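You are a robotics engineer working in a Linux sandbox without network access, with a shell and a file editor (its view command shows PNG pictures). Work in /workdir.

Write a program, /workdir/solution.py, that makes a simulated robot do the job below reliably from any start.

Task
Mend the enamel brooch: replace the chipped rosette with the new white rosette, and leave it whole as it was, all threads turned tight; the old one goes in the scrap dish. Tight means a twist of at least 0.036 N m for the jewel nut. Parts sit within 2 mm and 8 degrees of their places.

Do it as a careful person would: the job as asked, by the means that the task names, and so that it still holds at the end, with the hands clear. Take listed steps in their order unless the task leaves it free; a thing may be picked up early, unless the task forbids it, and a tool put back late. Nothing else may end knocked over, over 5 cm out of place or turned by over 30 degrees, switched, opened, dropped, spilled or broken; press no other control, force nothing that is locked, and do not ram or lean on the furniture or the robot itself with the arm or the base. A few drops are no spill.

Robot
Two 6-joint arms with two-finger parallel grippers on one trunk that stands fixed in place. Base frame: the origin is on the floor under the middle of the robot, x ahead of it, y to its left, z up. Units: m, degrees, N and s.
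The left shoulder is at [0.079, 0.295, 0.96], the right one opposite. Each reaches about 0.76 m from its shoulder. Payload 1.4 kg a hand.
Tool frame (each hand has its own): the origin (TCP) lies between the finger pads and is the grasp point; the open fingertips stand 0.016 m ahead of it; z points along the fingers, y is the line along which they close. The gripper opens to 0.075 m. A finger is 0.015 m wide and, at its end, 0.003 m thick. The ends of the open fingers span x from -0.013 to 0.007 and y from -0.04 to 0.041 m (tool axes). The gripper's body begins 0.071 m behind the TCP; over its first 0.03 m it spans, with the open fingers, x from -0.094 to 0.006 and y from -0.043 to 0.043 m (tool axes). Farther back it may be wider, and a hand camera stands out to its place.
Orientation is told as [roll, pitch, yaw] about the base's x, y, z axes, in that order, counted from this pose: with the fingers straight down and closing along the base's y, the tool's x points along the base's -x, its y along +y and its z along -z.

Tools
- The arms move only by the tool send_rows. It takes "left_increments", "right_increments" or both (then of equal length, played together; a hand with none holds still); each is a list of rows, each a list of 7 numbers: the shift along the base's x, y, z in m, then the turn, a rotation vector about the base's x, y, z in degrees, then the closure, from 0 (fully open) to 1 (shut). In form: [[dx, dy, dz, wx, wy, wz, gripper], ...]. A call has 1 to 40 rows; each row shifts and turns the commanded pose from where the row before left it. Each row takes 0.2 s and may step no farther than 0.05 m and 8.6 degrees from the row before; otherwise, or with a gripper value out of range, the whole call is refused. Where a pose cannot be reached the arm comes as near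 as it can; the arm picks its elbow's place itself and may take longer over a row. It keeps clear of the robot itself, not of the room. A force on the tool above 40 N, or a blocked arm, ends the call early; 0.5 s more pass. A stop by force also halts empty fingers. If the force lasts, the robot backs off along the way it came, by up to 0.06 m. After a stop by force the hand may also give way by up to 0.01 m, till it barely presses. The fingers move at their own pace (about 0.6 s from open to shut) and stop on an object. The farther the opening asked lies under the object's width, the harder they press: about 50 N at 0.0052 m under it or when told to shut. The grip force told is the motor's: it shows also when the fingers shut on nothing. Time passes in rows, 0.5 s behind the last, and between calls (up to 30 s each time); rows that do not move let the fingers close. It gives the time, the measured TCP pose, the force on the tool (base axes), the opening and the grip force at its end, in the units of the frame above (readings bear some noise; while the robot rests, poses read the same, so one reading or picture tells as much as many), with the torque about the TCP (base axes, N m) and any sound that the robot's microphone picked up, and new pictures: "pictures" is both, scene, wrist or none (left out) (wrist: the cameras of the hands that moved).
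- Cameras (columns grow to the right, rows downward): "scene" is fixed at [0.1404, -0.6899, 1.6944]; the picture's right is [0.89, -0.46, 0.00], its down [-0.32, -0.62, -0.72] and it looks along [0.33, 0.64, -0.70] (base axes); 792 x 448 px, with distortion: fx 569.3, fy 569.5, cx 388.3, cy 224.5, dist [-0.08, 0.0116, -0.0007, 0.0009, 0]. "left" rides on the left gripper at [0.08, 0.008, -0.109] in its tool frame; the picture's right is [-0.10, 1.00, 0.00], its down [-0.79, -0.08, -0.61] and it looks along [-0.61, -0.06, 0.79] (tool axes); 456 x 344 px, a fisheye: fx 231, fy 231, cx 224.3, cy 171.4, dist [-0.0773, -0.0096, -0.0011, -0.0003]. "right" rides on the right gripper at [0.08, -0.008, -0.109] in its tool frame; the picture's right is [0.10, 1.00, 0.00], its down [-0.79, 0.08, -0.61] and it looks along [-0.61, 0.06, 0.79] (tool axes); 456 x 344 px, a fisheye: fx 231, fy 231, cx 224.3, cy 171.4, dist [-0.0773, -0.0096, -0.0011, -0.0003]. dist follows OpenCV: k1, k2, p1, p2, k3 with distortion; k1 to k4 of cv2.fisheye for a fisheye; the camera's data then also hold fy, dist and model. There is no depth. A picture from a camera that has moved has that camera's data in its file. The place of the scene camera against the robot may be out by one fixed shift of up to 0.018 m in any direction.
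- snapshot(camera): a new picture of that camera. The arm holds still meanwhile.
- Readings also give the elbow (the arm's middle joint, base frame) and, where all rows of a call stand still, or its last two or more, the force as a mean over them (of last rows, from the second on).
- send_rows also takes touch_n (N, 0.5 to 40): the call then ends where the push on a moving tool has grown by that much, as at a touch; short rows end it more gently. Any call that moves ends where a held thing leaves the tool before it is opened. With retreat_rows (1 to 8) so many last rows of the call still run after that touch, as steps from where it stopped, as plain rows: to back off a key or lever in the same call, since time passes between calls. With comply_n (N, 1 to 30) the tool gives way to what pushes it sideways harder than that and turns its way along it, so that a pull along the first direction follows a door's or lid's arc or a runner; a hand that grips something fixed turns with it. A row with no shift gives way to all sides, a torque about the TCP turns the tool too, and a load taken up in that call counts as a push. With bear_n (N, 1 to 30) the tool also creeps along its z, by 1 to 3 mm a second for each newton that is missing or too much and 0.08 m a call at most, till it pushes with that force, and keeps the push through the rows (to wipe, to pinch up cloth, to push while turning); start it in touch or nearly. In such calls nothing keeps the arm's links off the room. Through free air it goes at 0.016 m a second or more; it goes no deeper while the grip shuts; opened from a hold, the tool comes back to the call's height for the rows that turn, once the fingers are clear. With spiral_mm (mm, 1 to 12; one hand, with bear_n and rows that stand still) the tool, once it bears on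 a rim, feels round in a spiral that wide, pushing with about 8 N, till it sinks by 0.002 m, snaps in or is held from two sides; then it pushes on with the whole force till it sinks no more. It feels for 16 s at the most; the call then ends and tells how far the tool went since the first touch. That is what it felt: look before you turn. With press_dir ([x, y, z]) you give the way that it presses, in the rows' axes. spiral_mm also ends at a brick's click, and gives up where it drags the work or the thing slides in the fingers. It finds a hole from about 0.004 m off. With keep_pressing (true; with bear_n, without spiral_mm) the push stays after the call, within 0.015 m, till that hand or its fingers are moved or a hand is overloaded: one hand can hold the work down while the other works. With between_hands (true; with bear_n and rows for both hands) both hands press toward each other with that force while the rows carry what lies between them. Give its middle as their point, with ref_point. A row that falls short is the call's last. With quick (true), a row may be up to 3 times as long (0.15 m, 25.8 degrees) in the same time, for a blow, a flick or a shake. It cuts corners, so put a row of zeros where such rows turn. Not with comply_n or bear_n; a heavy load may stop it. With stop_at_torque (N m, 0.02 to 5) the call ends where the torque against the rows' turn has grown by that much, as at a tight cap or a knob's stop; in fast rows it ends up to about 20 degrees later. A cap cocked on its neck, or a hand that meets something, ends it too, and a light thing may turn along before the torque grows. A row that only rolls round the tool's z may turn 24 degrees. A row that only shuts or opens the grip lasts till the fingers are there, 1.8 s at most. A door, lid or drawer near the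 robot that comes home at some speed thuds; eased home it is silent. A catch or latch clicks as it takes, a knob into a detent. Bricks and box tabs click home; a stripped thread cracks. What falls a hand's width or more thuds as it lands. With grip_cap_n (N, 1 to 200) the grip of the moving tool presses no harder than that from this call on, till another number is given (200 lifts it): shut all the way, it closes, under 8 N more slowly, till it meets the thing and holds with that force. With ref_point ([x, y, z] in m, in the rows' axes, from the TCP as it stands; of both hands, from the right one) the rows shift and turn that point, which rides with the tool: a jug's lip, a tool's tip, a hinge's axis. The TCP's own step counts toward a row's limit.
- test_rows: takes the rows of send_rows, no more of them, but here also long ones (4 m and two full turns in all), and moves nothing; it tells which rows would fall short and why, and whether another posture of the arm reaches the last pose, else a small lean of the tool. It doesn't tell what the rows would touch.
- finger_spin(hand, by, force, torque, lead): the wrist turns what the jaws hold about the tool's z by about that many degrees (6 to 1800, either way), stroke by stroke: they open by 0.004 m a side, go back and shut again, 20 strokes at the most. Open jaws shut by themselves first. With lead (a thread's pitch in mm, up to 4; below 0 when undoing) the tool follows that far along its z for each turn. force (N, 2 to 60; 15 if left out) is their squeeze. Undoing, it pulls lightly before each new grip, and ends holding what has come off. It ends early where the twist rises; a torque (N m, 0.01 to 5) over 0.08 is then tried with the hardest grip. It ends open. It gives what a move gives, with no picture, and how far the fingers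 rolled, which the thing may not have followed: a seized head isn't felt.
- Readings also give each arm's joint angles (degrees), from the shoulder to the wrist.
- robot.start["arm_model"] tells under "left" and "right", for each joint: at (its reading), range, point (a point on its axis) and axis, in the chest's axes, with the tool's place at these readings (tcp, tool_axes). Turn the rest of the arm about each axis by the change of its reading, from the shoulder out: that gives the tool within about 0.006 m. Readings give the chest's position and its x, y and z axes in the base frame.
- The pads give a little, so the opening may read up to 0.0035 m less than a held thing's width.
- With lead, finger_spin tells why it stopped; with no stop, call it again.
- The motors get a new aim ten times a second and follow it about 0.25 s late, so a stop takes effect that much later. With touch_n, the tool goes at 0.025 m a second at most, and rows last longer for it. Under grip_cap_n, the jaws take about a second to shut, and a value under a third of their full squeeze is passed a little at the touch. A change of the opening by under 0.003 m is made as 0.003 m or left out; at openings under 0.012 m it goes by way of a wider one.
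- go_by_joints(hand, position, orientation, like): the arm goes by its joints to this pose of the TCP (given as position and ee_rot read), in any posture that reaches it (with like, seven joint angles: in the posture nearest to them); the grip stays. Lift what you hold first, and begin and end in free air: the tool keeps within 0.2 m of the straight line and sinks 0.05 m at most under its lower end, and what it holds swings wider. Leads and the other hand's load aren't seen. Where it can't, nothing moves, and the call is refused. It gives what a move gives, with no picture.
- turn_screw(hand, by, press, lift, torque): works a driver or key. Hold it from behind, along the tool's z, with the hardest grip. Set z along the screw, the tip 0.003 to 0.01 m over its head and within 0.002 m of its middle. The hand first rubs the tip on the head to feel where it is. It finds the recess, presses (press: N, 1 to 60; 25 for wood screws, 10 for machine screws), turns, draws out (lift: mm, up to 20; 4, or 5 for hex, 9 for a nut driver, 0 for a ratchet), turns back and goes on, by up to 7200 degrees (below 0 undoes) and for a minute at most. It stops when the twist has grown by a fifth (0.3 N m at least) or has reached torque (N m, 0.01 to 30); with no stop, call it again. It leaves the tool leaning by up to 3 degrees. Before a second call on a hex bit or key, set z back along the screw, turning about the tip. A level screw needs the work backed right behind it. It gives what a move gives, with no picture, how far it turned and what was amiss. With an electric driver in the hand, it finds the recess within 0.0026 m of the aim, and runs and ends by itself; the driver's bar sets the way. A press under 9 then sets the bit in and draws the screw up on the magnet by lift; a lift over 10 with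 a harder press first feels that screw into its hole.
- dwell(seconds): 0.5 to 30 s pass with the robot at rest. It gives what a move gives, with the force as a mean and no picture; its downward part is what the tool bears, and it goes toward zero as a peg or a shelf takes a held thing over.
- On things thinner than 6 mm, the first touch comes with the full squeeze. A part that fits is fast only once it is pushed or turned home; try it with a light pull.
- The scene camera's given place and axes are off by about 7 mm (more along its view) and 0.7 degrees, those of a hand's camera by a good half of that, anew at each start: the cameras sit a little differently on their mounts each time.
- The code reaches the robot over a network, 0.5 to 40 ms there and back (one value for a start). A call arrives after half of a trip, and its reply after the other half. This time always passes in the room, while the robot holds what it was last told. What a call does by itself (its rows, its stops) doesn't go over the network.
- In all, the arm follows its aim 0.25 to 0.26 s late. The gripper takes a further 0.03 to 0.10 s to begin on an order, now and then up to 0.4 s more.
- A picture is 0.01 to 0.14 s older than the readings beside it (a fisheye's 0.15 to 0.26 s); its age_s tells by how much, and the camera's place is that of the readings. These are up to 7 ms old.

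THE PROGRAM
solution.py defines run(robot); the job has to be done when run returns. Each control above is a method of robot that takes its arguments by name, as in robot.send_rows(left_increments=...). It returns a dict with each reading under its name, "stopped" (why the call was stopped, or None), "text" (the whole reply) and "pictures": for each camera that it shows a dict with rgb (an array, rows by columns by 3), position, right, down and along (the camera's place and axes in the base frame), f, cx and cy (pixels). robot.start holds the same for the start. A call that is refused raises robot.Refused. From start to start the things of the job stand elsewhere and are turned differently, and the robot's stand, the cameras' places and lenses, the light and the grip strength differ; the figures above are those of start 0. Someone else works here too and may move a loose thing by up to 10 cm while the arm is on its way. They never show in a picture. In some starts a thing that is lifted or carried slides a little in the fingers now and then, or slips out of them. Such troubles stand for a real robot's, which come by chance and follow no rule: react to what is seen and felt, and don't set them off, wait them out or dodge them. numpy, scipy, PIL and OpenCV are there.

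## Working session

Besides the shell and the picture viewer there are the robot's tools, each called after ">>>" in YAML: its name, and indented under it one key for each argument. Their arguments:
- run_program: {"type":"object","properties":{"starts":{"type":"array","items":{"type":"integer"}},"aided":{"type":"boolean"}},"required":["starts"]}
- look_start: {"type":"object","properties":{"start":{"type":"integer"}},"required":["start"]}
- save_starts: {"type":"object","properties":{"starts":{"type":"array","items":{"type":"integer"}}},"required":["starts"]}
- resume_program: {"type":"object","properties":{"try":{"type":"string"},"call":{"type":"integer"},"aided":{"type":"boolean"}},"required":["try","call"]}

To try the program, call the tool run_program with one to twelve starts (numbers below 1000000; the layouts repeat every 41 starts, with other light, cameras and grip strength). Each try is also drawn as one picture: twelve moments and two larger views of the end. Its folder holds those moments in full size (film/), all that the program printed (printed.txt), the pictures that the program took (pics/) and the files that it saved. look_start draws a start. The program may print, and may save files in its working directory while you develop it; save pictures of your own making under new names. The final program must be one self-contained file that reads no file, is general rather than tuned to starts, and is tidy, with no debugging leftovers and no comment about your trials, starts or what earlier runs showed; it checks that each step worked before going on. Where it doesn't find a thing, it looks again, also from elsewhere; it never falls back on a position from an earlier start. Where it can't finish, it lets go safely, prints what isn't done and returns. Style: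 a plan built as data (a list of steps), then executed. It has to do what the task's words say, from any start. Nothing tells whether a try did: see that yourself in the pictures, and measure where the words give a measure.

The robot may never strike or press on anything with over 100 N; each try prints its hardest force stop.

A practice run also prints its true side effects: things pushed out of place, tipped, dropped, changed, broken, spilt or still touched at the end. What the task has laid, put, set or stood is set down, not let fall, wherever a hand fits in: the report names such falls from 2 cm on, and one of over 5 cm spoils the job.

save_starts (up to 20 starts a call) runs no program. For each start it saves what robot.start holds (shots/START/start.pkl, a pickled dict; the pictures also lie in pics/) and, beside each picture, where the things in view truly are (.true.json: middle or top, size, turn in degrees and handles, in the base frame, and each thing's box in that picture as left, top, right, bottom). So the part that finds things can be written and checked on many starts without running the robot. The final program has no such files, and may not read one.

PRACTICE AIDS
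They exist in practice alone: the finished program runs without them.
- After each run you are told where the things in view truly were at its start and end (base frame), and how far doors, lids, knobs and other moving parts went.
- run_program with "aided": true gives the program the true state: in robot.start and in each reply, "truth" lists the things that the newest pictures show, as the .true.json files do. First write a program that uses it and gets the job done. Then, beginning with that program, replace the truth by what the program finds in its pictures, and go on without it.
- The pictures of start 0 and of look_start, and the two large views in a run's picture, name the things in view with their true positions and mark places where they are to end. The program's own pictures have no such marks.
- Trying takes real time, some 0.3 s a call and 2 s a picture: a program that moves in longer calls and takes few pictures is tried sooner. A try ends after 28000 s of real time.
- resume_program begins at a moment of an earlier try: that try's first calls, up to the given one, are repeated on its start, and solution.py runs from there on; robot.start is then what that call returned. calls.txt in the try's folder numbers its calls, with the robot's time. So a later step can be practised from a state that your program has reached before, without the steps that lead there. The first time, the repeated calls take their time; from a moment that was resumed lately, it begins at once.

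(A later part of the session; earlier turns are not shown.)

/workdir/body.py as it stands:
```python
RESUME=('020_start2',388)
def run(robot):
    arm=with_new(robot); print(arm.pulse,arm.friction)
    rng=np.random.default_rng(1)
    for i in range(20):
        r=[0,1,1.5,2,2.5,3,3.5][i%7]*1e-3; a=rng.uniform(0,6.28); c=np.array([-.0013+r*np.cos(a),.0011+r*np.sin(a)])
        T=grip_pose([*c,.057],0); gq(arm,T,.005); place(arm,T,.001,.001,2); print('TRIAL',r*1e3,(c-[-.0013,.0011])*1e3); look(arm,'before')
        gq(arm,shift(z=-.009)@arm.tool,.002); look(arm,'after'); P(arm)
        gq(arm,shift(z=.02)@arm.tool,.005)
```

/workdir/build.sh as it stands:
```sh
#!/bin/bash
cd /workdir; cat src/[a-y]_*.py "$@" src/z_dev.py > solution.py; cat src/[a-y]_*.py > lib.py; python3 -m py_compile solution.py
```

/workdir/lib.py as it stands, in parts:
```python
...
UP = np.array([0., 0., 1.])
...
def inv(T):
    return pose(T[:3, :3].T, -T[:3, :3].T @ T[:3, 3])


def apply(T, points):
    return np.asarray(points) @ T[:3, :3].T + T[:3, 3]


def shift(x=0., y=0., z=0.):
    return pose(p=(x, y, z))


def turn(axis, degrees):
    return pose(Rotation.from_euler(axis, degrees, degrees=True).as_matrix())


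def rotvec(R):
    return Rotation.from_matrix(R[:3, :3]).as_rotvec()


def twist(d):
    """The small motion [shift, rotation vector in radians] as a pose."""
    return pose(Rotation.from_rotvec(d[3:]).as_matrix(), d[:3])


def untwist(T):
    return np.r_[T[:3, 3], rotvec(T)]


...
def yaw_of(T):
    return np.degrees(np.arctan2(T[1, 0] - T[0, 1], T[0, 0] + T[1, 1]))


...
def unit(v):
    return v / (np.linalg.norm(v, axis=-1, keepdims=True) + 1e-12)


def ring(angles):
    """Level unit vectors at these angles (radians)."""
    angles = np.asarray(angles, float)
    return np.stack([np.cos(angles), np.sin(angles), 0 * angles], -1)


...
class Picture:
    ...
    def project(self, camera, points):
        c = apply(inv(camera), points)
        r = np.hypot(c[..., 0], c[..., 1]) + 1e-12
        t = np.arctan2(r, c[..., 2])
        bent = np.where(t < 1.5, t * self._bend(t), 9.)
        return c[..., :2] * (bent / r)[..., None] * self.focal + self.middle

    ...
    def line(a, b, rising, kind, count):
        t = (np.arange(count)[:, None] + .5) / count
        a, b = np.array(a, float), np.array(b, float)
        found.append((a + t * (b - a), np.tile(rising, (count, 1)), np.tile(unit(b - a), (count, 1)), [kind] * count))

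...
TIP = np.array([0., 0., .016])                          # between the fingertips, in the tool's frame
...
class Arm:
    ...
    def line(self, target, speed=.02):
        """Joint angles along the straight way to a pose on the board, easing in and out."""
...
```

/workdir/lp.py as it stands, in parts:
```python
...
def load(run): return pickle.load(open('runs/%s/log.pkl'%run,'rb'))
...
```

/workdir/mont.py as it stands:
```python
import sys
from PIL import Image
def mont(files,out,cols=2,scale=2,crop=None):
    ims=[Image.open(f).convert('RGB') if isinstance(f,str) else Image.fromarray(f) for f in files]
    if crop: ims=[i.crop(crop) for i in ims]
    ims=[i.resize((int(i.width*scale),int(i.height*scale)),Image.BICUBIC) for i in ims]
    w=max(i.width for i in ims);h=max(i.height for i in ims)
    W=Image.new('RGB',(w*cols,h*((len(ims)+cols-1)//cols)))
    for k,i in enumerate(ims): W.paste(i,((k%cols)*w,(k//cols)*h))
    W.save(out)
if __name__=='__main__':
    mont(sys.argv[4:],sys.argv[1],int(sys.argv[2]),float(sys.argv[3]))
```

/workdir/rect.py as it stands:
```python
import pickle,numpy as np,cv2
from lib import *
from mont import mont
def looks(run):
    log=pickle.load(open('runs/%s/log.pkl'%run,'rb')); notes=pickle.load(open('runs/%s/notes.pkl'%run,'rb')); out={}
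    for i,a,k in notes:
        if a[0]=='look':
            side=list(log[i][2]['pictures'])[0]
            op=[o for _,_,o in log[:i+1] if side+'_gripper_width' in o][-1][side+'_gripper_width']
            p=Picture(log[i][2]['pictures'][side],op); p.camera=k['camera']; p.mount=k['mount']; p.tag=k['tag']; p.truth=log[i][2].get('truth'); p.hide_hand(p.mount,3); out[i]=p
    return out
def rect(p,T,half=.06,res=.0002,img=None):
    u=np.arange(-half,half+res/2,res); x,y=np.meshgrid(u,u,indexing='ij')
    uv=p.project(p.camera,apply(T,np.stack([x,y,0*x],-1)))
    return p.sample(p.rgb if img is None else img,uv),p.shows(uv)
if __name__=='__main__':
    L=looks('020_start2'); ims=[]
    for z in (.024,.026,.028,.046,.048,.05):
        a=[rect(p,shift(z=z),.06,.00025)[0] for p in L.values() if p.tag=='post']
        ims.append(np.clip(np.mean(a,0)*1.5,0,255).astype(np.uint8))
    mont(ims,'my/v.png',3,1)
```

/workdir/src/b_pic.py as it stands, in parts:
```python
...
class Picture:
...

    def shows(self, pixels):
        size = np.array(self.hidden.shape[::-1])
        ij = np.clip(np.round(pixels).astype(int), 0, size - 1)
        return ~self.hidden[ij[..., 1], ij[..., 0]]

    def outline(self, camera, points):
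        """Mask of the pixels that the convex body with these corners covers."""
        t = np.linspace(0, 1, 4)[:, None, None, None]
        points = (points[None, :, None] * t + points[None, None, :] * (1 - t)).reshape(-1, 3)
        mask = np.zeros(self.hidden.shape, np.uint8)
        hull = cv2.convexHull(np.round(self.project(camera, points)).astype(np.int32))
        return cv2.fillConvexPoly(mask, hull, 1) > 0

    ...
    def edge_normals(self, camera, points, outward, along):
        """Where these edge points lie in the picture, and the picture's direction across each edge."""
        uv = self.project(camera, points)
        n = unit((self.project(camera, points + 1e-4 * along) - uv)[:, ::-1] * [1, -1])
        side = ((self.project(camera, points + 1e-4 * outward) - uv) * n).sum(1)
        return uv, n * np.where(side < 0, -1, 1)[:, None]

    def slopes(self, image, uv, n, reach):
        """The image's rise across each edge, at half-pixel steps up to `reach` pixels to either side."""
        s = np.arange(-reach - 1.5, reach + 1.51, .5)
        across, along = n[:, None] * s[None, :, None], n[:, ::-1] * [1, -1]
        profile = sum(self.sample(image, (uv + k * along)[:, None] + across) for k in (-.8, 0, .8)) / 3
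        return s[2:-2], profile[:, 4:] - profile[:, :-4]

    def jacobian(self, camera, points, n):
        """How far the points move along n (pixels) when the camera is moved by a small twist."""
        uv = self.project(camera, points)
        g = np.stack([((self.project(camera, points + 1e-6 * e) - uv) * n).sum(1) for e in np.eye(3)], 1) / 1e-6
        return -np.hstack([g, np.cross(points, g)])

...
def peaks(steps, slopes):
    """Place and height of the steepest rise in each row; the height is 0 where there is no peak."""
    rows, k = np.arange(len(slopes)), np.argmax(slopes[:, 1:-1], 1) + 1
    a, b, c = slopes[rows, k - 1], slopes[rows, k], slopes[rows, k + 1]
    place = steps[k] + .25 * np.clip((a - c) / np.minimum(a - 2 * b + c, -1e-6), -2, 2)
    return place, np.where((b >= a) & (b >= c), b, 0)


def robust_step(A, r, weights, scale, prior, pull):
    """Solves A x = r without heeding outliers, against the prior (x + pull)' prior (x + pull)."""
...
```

View /workdir/my/v.png

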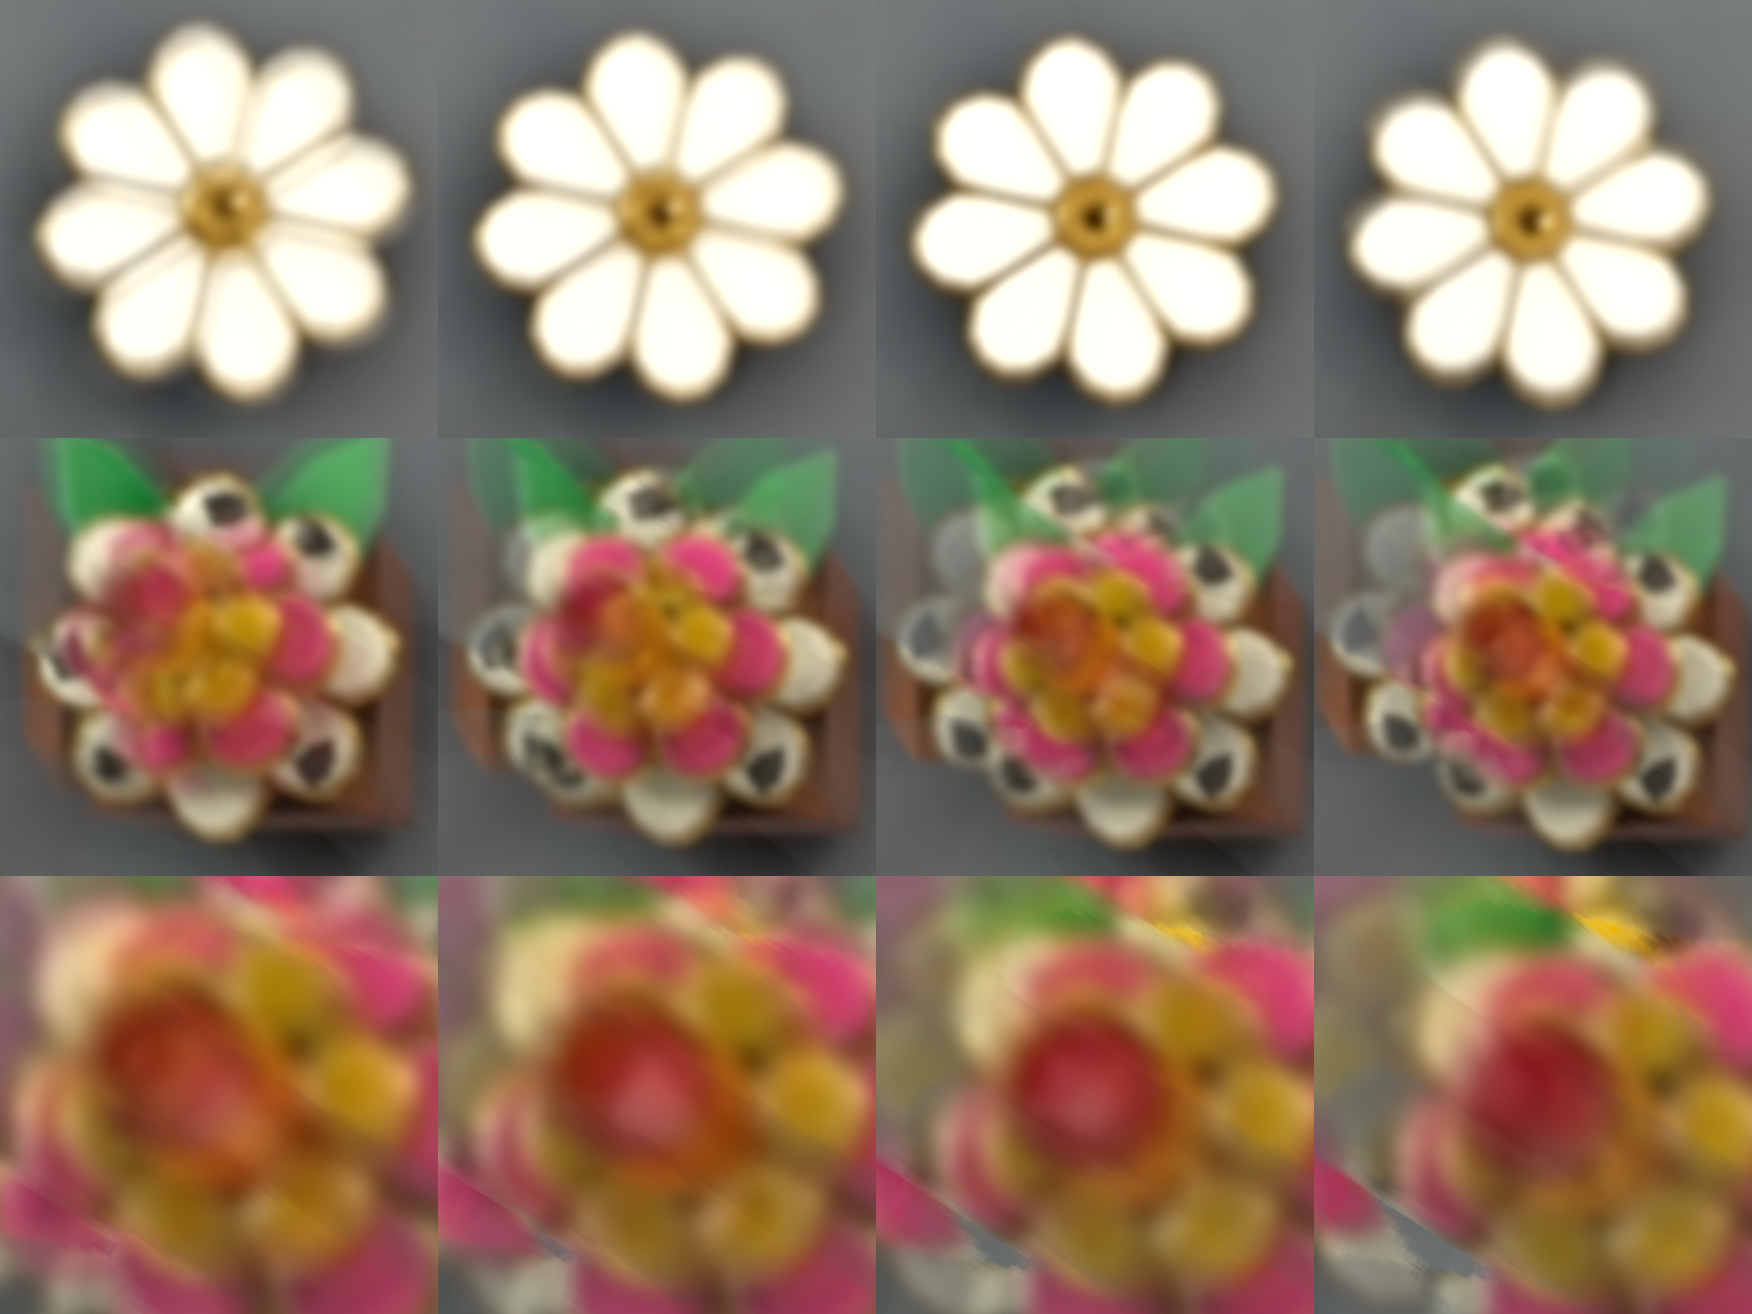

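```bash
cd /workdir; cat > m1.py <<'E'
from rect import *
L=looks('020_start2')
def avg(ids,c,half,res):
    a=[];w=[]
    for i in ids:
        im,ok=rect(L[i],shift(*c),half,res); a.append(im); w.append(ok)
    a=np.array(a); w=np.array(w)[...,None]+1e-6
    return np.clip((a*w).sum(0)/w.sum(0)*1.2,0,255).astype(np.uint8)
ims=[]
ids=[i for i in L if 309<=i<=388]
for z in (.010,.012,.014): ims.append(avg(ids,(-.04,.17,z),.028,.00016))
ims.append(avg([296],(0,0,.079),.028,.00016)); ims.append(avg([262],(0,0,.079),.028,.00016))
ids=[i for i in L if 273<=i<=388]
for z in (.010,.012,.014): ims.append(avg(ids,(.05,.095,z),.028,.00016))
ims.append(avg([277,279],(0,0,.036),.028,.00016)); ims.append(avg([262],(0,0,.036),.028,.00016))
ids=[i for i in L if 241<=i<=388]
for z in (.000,.004,.007,.010,.012): ims.append(avg(ids,(-.06,-.06,z),.014,.00008))
ids=[i for i in L if L[i].tag=='post']
for z in (.024,.0255,.027): ims.append(avg(ids,(-.015,0,z),.035,.0002))
for z in (.046,.049): ims.append(avg(ids,(0,0,z),.014,.00008))
mont(ims,'my/v.png',5,1)
E
python3 m1.py
```

```text
(no output)
```

View /workdir/my/v.png

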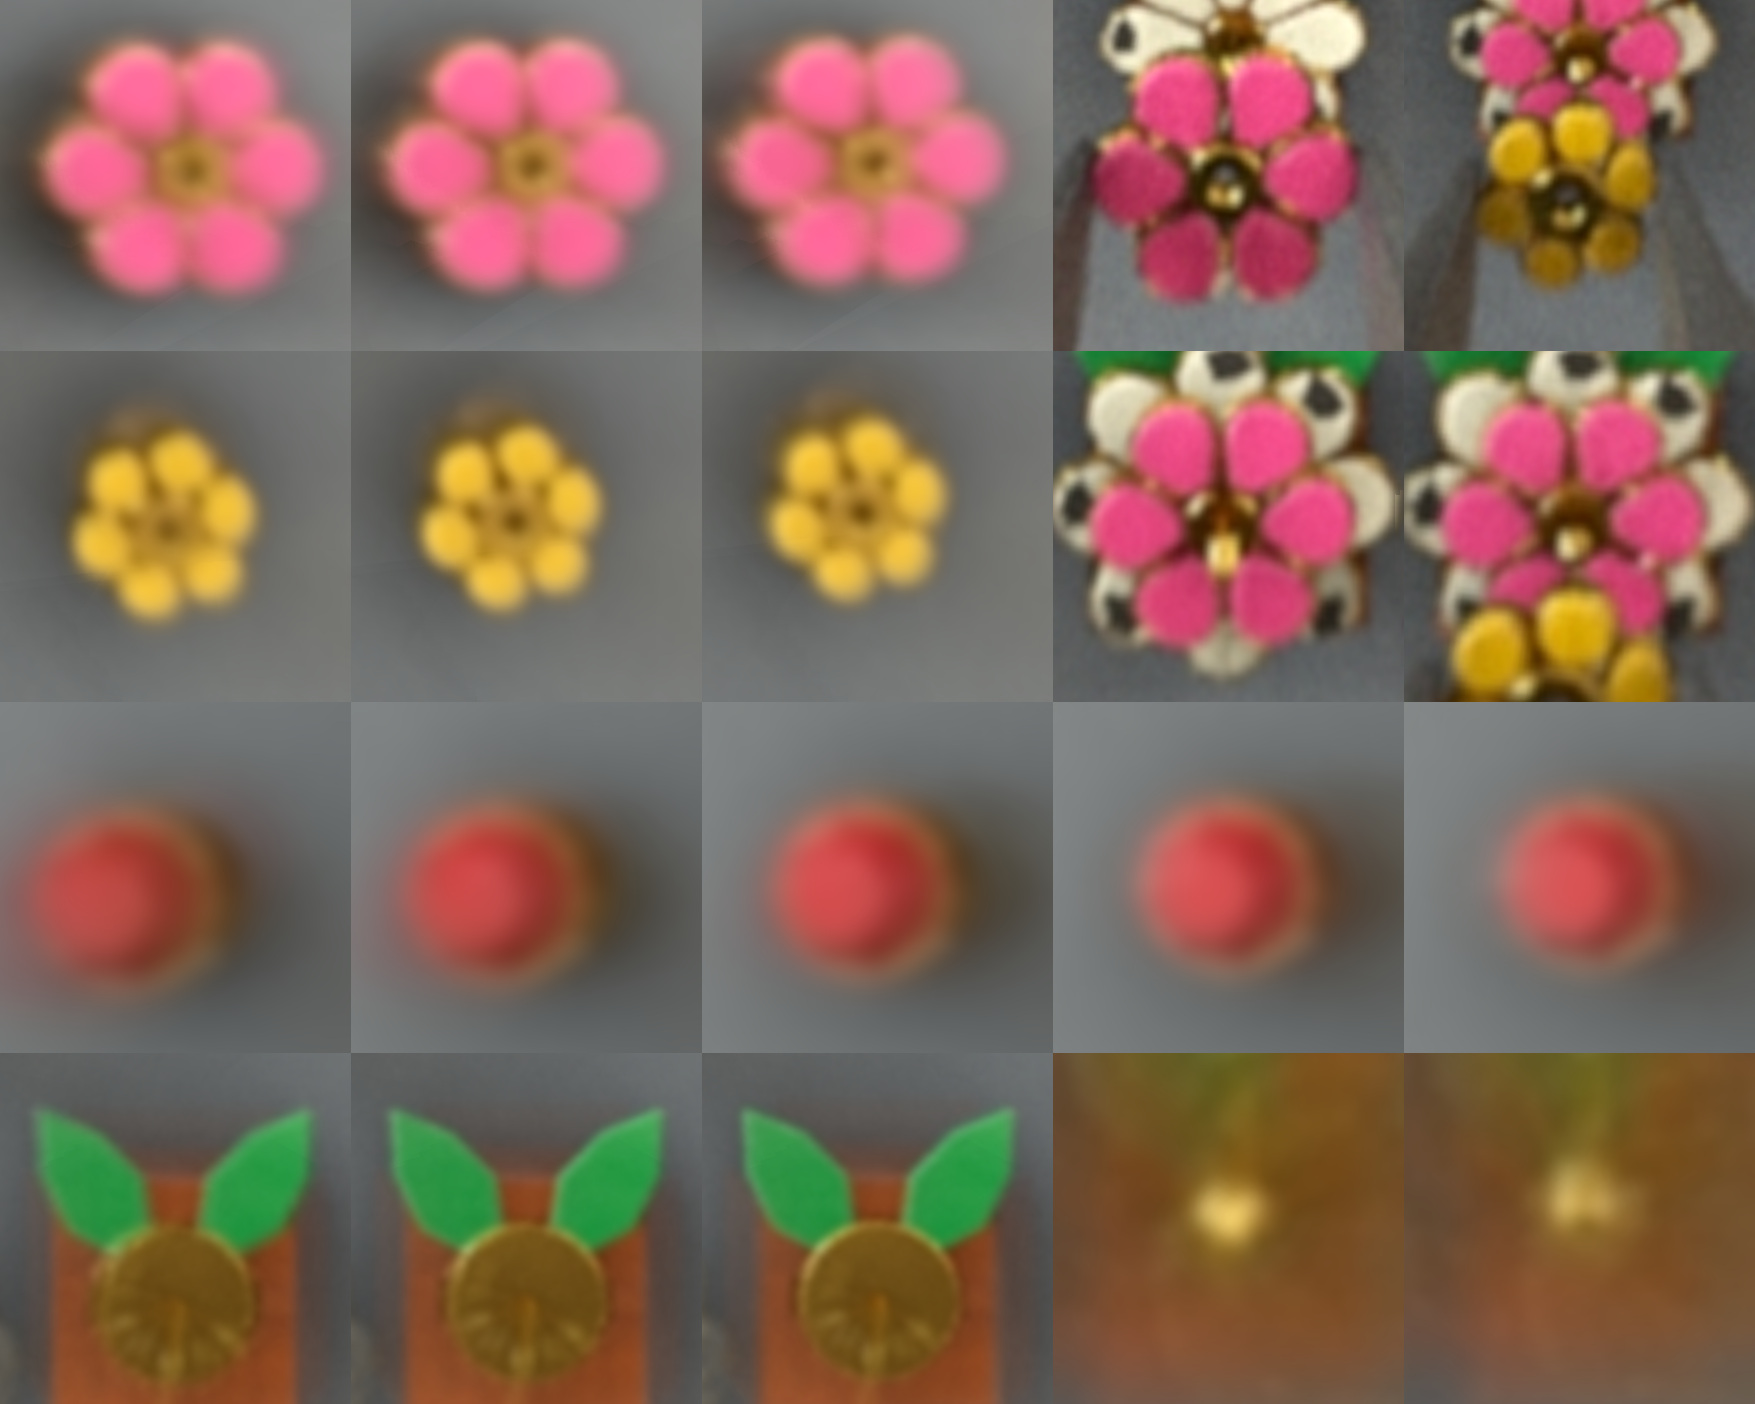

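```bash
cd /workdir; cat > m1.py <<'E'
from rect import *
L=looks('020_start2')
def avg(ids,c,half,res):
    a=[];w=[]
    for i in ids:
        im,ok=rect(L[i],shift(*c),half,res); a.append(im); w.append(ok)
    a=np.array(a); w=np.array(w)[...,None]+1e-6
    return np.clip((a*w).sum(0)/w.sum(0)*1.2,0,255).astype(np.uint8)
ids=[i for i in L if L[i].tag=='post']
im=avg(ids,(-.015,0,.0255),.035,.00007).copy()
for k in range(-50,21,5):
    r=int((k+50)/.07); cv2.line(im,(0,r),(1000,r),(255,255,255) if k%10==0 else (120,120,120),1); cv2.putText(im,str(k),(0,r-2),0,.5,(255,255,255))
for k in range(-35,36,5):
    r=int((k+35)/.07); cv2.line(im,(r,0),(r,1000),(255,255,255) if k%10==0 else (120,120,120),1); cv2.putText(im,str(k),(r,12),0,.5,(255,255,255))
ims=[]
log=pickle.load(open('runs/020_start2/log.pkl','rb'))
for i in (8,18,21,41,44,226,228,230,233,238,241,348):
    p=L[i]; c=apply(p.camera@inv(p.mount),TIP) if i not in (8,241,348) else ([0,0,.05] if i==8 else [-.06,-.06,.006])
    u,v=p.project(p.camera,np.array(c)).astype(int)
    ims.append(cv2.resize(np.clip(p.rgb[v-25:v+25,u-25:u+25]*1.3,0,255).astype(np.uint8),(250,250),interpolation=cv2.INTER_CUBIC))
g=np.vstack([np.hstack(ims[k:k+3]) for k in range(0,12,3)])
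cv2.imwrite('my/v.png',np.hstack([im[:1000],g])[...,::-1])
E
python3 m1.py
```

```text
(no output)
```

View /workdir/my/v.png

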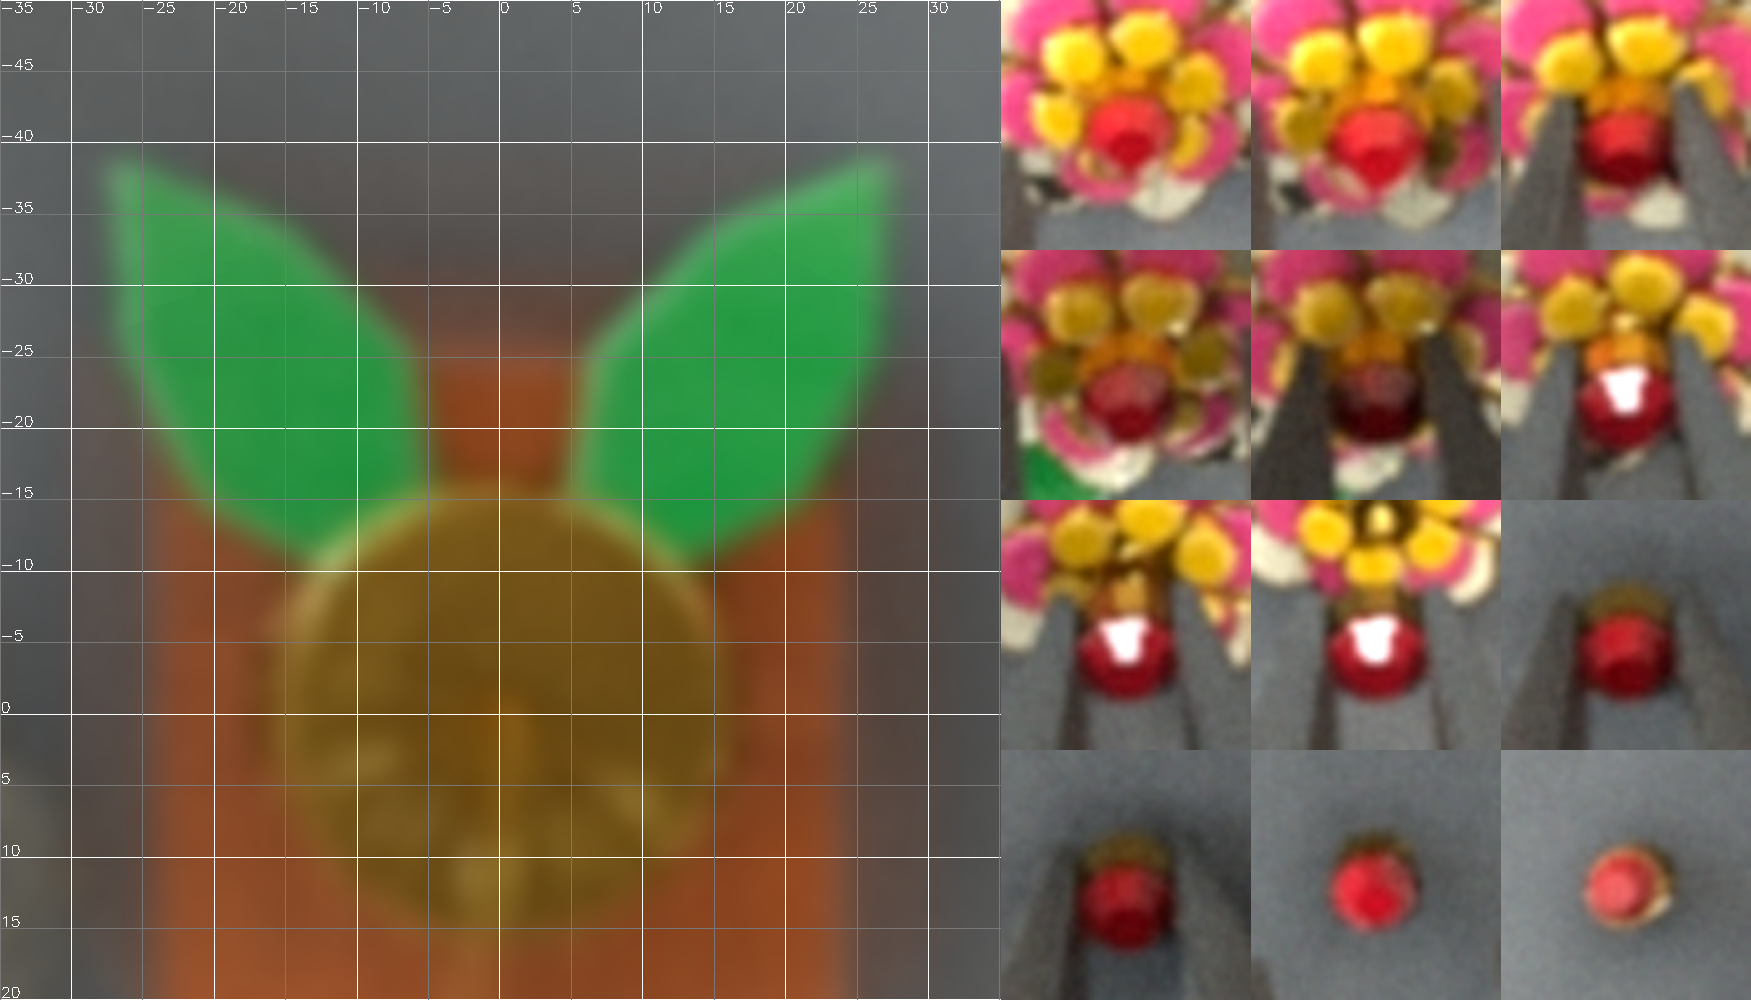

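```bash
cd /workdir; cat > src/e_parts.py <<'E'
# ---------------------------------------------------------------- the parts

class Shape:
    """The look of a thing: edge points in its own frame (origin under its middle) and a colour mix."""

    radius = height = 0.
    period = 360.                       # the turn after which it looks the same
    mix = (1, 0, -1)
    least_contrast = 12

    def edges(self, eye):
        """Points of the outline, the direction in which the colour mix rises, and the edge's direction."""
        raise NotImplementedError

    def corners(self):
        rim = self.radius * ring(np.arange(10) * np.pi / 5) * 1.05
        return np.vstack([rim, rim + self.height * UP])

    def fit(self, picture, guess, sigma, hidden, reach=4):
        """Refines the pose on the outline. Gives the pose, its information and the share of points that agree."""
        image, T, swell = picture.rgb @ np.array(self.mix, np.float32), guess, 0.
        noise = .5
        prior = np.diag(1 / np.r_[sigma[:3], np.radians(sigma[3:]), .4] ** 2) * noise ** 2
        for reach, scale in ((reach, reach / 2), (3, 1), (2, .6), (2, .4), (1.5, .3)):
            camera = inv(T) @ picture.camera
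            points, rising, along = self.edges(camera[:3, 3])
            uv, n = picture.edge_normals(camera, points, rising, along)
            seen = picture.shows(uv, hidden)
            if seen.sum() < 8:
                return guess, np.zeros((6, 6)), 0.
            r, height = peaks(*picture.slopes(image, uv[seen] + swell * n[seen], n[seen], reach))
            good = height > self.least_contrast
            A = np.c_[-picture.jacobian(camera, points[seen], n[seen]), np.ones(len(r))]
            weights = good * height ** 2 / (height ** 2 + (2 * self.least_contrast) ** 2)
            x, H = robust_step(A, r, weights, scale, prior, np.r_[untwist(inv(guess) @ T), swell])
            T, swell = T @ twist(x[:6]), swell + x[6]
        agree = good & (np.abs(r - A @ x) < .8)
        information = H[:6, :6] - np.outer(H[6, :6], H[6, :6]) / (H[6, 6] + prior[6, 6])
        picture.dbg = (uv[seen], n[seen], r, agree, swell)
        return T, information / noise ** 2, agree.sum() / max(seen.sum(), .4 * len(seen))


class Rosette(Shape):
    height = .0056

    def __init__(self, radius, petals, mix, enamel=.0037):
        self.radius, self.petals, self.period, self.mix, self.enamel = radius, petals, 360 / petals, mix, enamel

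    def edges(self, eye):
        middle = self.radius / (1 + np.sin(np.pi / self.petals))
        petal, angle = np.meshgrid(np.arange(self.petals) * 2 * np.pi / self.petals, np.linspace(-1.35, 1.35, 9))
        u = ring((petal + angle).ravel())
        points = middle * ring(petal.ravel()) + (self.radius - middle - .0005) * u + self.enamel * UP
        return points, -u, np.cross(UP, u)


class Nut(Shape):
    radius, height = .007, .012
    circles = np.array([[.0068, 0], [.0068, .006], [.0036, .012]])

    def edges(self, eye):
        u = ring(np.arange(28) * np.pi / 14)
        rings = self.circles[:, :1, None] * u + self.circles[:, 1:, None] * UP
        shadow = eye + (rings - eye) * eye[2] / (eye[2] - rings[..., 2:])
        return rings[np.argmax((shadow * u).sum(-1), 0), np.arange(len(u))], -u, np.cross(UP, u)


class Back(Shape):
    """The brooch's back, told by its two leaves. Its origin is where the first rosette lies."""

    mix = (-.6, 1, -.4)
    leaf = np.array([[-.0155, .005], [-.0252, .0063], [-.0343, .0147], [-.0393, .0276], [-.0257, .0267],
                     [-.0142, .0208], [-.0105, .0125]])
    depth = .001

    def edges(self, eye):
        t = np.linspace(.15, .85, 5)[:, None, None]
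        a, b = self.leaf[:-1], self.leaf[1:]
        points = np.c_[(a + t * (b - a)).reshape(-1, 2), np.full(5 * len(a), -self.depth)]
        along = np.c_[np.tile(unit(b - a), (5, 1)), np.zeros(5 * len(a))]
        return [np.vstack([v, v * [1, -1, 1]]) for v in (points, np.cross(along, UP), along)]


WHITE = Rosette(.029, 8, (0, .2, .8))
PINK = Rosette(.0217, 6, (.5, -1, .5))
YELLOW = Rosette(.0146, 6, (0, 1, -1))
NUT, BACK = Nut(), Back()
E
python3 - <<'E'
import re
s=open('/workdir/src/b_pic.py').read()
s=s.replace('''    def shows(self, pixels):
        size = np.array(self.hidden.shape[::-1])
        ij = np.clip(np.round(pixels).astype(int), 0, size - 1)
        return ~self.hidden[ij[..., 1], ij[..., 0]]
''','''    def shows(self, pixels, covered=False):
        size = np.array(self.hidden.shape[::-1])
        ij = np.clip(np.round(pixels).astype(int), 0, size - 1)
        return ~(self.hidden | covered)[ij[..., 1], ij[..., 0]]
''')
open('/workdir/src/b_pic.py','w').write(s)
E
./build.sh exp_common.py body.py; cat > m2.py <<'E'
from rect import *
np.set_printoptions(precision=2,suppress=True,linewidth=200)
L=looks('020_start2')
def cover(p,things):
    m=np.zeros(p.hidden.shape,bool)
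    for s,T in things: m|=p.outline(p.camera,apply(T,s.corners()))
    return m
def show(p,T,half=45,k=4):
    u,v=p.project(p.camera,T[:3,3]).astype(int); 
    pad=np.pad(p.rgb,((half,half),(half,half),(0,0)))
    im=cv2.resize(np.clip(pad[v:v+2*half,u:u+2*half],0,255).astype(np.uint8),None,fx=k,fy=k,interpolation=cv2.INTER_CUBIC)
    uv,n,r,agree,sw=p.dbg
    for q,a in zip(uv,agree):
        c=((q-[u-half,v-half]+.5)*k).astype(int); cv2.circle(im,tuple(map(int,c)),1,(0,255,255) if a else (0,0,255),-1)
    return im
def run(name,s,G,ids,sig,things=(),every=1):
    out=[];ims=[]
    for i in ids:
        p=L[i]; T,H,sh=s.fit(p,G,np.array(sig),cover(p,things))
        if sh>.3:
            v=p.camera[:3,3]-T[:3,3]
            out.append([i,*T[:3,3]*1e3,yaw_of(T),*np.degrees(rotvec(T@turn('z',-yaw_of(T)))[:2]),sh,p.dbg[4],v[0]/v[2],v[1]/v[2]]); ims.append(show(p,T))
    out=np.array(out); print(name,len(out),len(ids)); print(out[::every]) if every else 0
    print('mean',out.mean(0)[1:],'\nstd ',out.std(0)[1:])
    A=np.zeros((2*len(out),3)); A[0::2,0]=1;A[1::2,1]=1;A[0::2,2]=-out[:,-2];A[1::2,2]=-out[:,-1]
    b=(out[:,1:3]-out[:,-2:]*(out[:,3:4]-G[2,3]*1e3)).ravel(); x=np.linalg.lstsq(A,b,rcond=None)[0]; print('triangulated',x[:2],'dz',x[2],'rms',(A@x-b).std())
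    return ims
if __name__=='__main__':
  ims=[]
  for sig in ([.002,.002,.00001,.01,.01,10],[.002,.002,.003,3,3,10]):
    print('=========')
    ims+=run('white',WHITE,shift(-.04,.095,.008)@turn('z',10),[i for i in L if i<=368],sig,every=0)[::25][:5]
    ims+=run('pink',PINK,shift(-.040,.172,.008)@turn('z',30),[i for i in L if 309<=i<=388],sig,every=0)[::5][:5]
    ims+=run('yellow',YELLOW,shift(.0505,.094,.008)@turn('z',-10),[i for i in L if 273<=i<=388],sig,every=0)[::8][:5]
    ims+=run('nut',NUT,shift(-.0585,-.0605,.0),[i for i in L if 241<=i<=388],sig,every=0)[::8][:5]
    ims+=run('back',BACK,shift(0,0,.027),[i for i in L if L[i].tag=='post'],sig,every=0)[::2][:5]
  mont(ims[:len(ims)//2],'my/v.png',5,1)
E
python3 m2.py
```

```text
=========Traceback (most recent call last):
  File "/workdir/m2.py", line 32, in <module>
    ims+=run('white',WHITE,shift(-.04,.095,.008)@turn('z',10),[i for i in L if i<=368],sig,every=0)[::25][:5]
         ~~~^^^^^^^^^^^^^^^^^^^^^^^^^^^^^^^^^^^^^^^^^^^^^^^^^^^^^^^^^^^^^^^^^^^^^^^^^^^^^^^^^^^^^^^
  File "/workdir/m2.py", line 22, in run
    out.append([i,*T[:3,3]*1e3,yaw_of(T),*np.degrees(rotvec(T@turn('z',-yaw_of(T)))[:2]),sh,p.dbg[4],v[0]/v[2],v[1]/v[2]]); ims.append(show(p,T))
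                                                                                                                                       ~~~~^^^^^
  File "/workdir/m2.py", line 11, in show
    im=cv2.resize(np.clip(pad[v:v+2*half,u:u+2*half],0,255).astype(np.uint8),None,fx=k,fy=k,interpolation=cv2.INTER_CUBIC)
cv2.error: OpenCV(4.12.0) /io/opencv/modules/imgproc/src/resize.cpp:4208: error: (-215:Assertion failed) !ssize.empty() in function 'resize'
```

View /workdir/my/v.png

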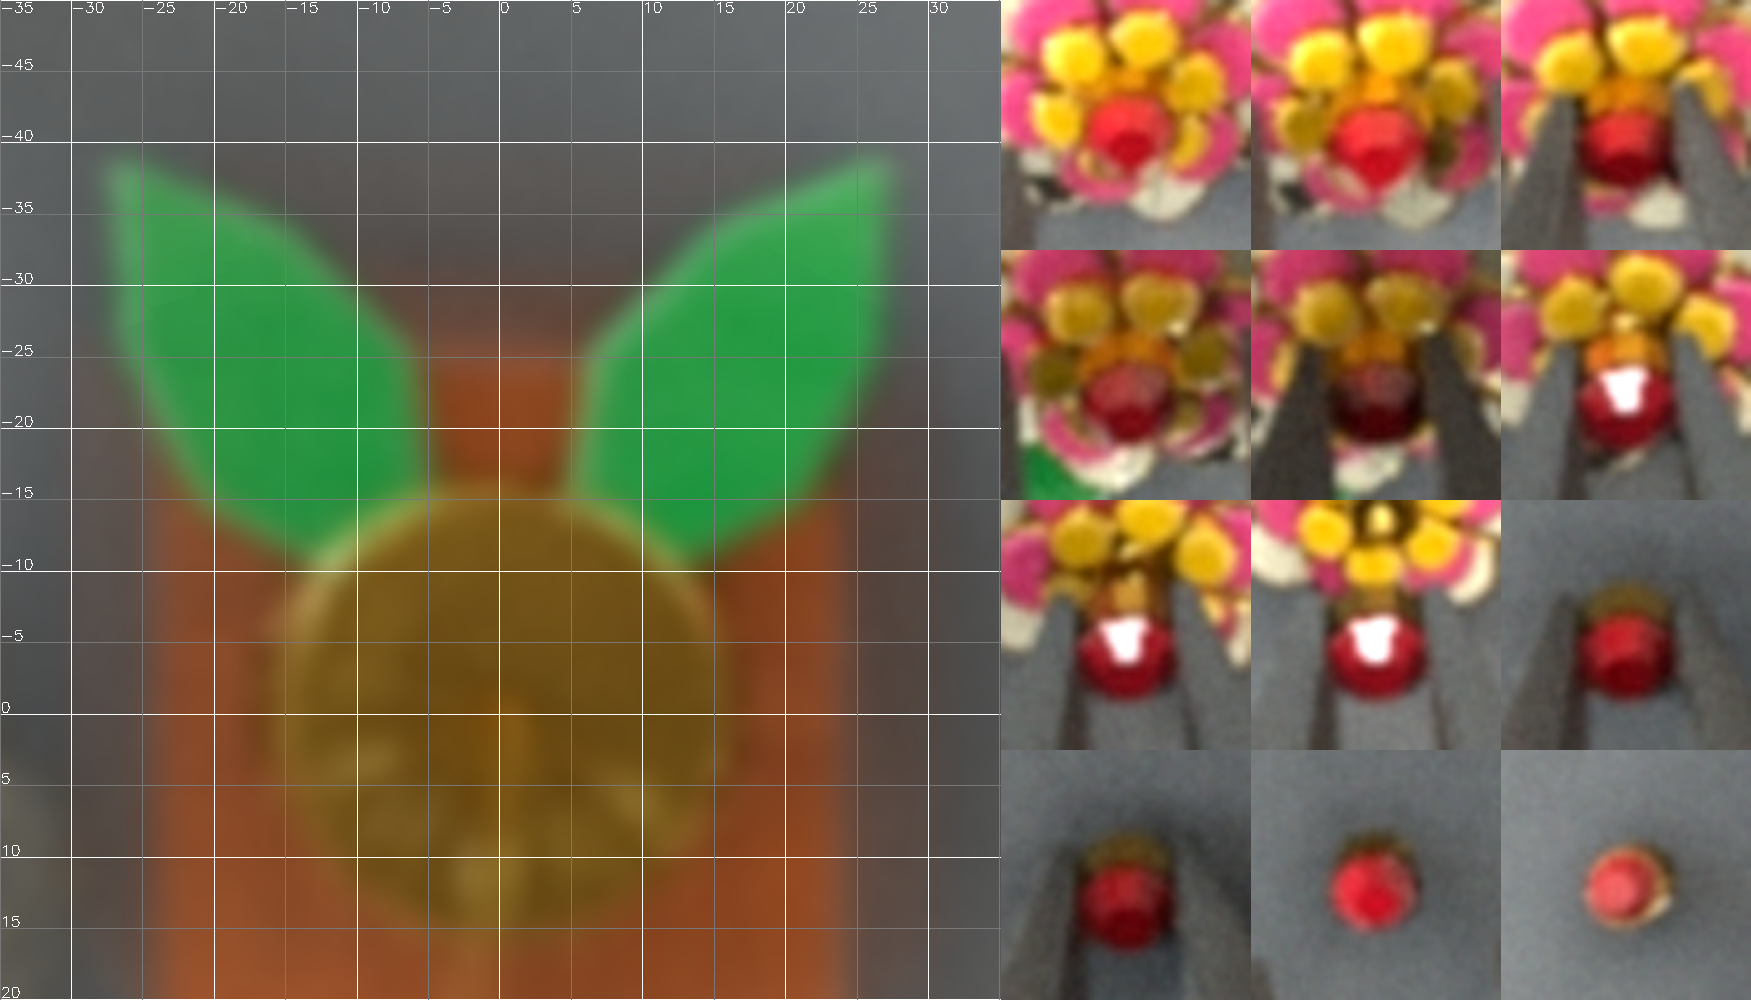

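```bash
cd /workdir; sed -i 's/u,v=p.project(p.camera,T\[:3,3\]).astype(int); /u,v=np.clip(p.project(p.camera,T[:3,3]).astype(int),0,[455,343])/' m2.py; python3 m2.py
```

```text
=========
white 136 136
mean [-40.28  95.     8.     9.96   0.    -0.     0.99   0.2    0.08  -0.43] 
std  [0.48 0.47 0.   0.17 0.   0.   0.03 0.12 0.36 0.41]
triangulated [-40.27  94.95] dz 0.11074270612819613 rms 0.4738551567368842
pink 26 31
mean [-41.46 170.04   8.    31.76   0.     0.     0.98   0.12  -0.27  -0.94] 
std  [0.91 1.4  0.   0.26 0.   0.   0.03 0.12 0.24 0.5 ]
triangulated [-41.13 171.21] dz -1.2446752518322057 rms 1.077745579225595
yellow 37 45
mean [ 48.61  92.52   8.   -13.74   0.    -0.     0.97  -0.22  -0.76  -0.39] 
std  [0.67 0.4  0.   0.54 0.   0.   0.05 0.08 0.26 0.26]
triangulated [48.62 92.53] dz -0.02035580177062002 rms 0.5532929338150356
nut 57 58
mean [-58.93 -61.34  -0.     0.    -0.    -0.     0.91   0.27  -0.12   0.55] 
std  [0.71 0.89 0.   0.   0.   0.   0.11 0.17 0.2  0.46]
triangulated [-58.89 -61.57] dz -0.42084545411426433 rms 0.791135823134704
back 11 11
mean [-0.15  0.24 27.    0.19  0.   -0.    0.98  0.23 -0.33  0.11] 
std  [0.2  0.48 0.   0.16 0.   0.   0.04 0.11 0.3  0.34]
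triangulated [-0.24  0.27] dz 0.2682816399907555 rms 0.36159834729085477
=========
white 136 136
mean [-40.11  95.     8.19   9.88   0.68  -0.52   0.99   0.22   0.08  -0.43] 
std  [0.49 0.3  0.61 0.24 0.31 0.61 0.03 0.06 0.36 0.41]
triangulated [-40.26  94.96] dz 0.15762627904385706 rms 0.47207994495693645
pink 26 31
mean [-40.96 171.99   6.04  32.04   1.17   0.2    0.99   0.11  -0.27  -0.94] 
std  [1.13 0.63 0.64 0.42 0.52 0.59 0.03 0.13 0.24 0.5 ]
triangulated [-41.12 171.39] dz -1.3819372473518001 rms 1.1292936470824357
yellow 37 45
mean [ 49.68  93.18   6.68 -13.72   0.72  -0.9    0.97  -0.21  -0.76  -0.39] 
std  [0.55 0.37 0.69 0.63 0.64 0.63 0.05 0.07 0.26 0.26]
triangulated [48.61 92.55] dz 0.07653779268463268 rms 0.5669353998828106
nut 57 58
mean [-58.88 -61.37   0.17   0.    -0.19  -0.56   0.92   0.27  -0.12   0.55] 
std  [0.73 0.64 0.47 0.   0.63 0.54 0.11 0.16 0.2  0.46]
triangulated [-58.86 -61.55] dz -0.3223379337318445 rms 0.7997612266671298
back 11 11
mean [ 0.29  0.27 25.99  0.19  0.58 -0.56  1.    0.15 -0.33  0.11] 
std  [0.39 0.7  0.77 0.33 0.6  0.66 0.   0.13 0.31 0.34]
triangulated [-0.18  0.23] dz 0.2527118679104992 rms 0.34994942991147887
```

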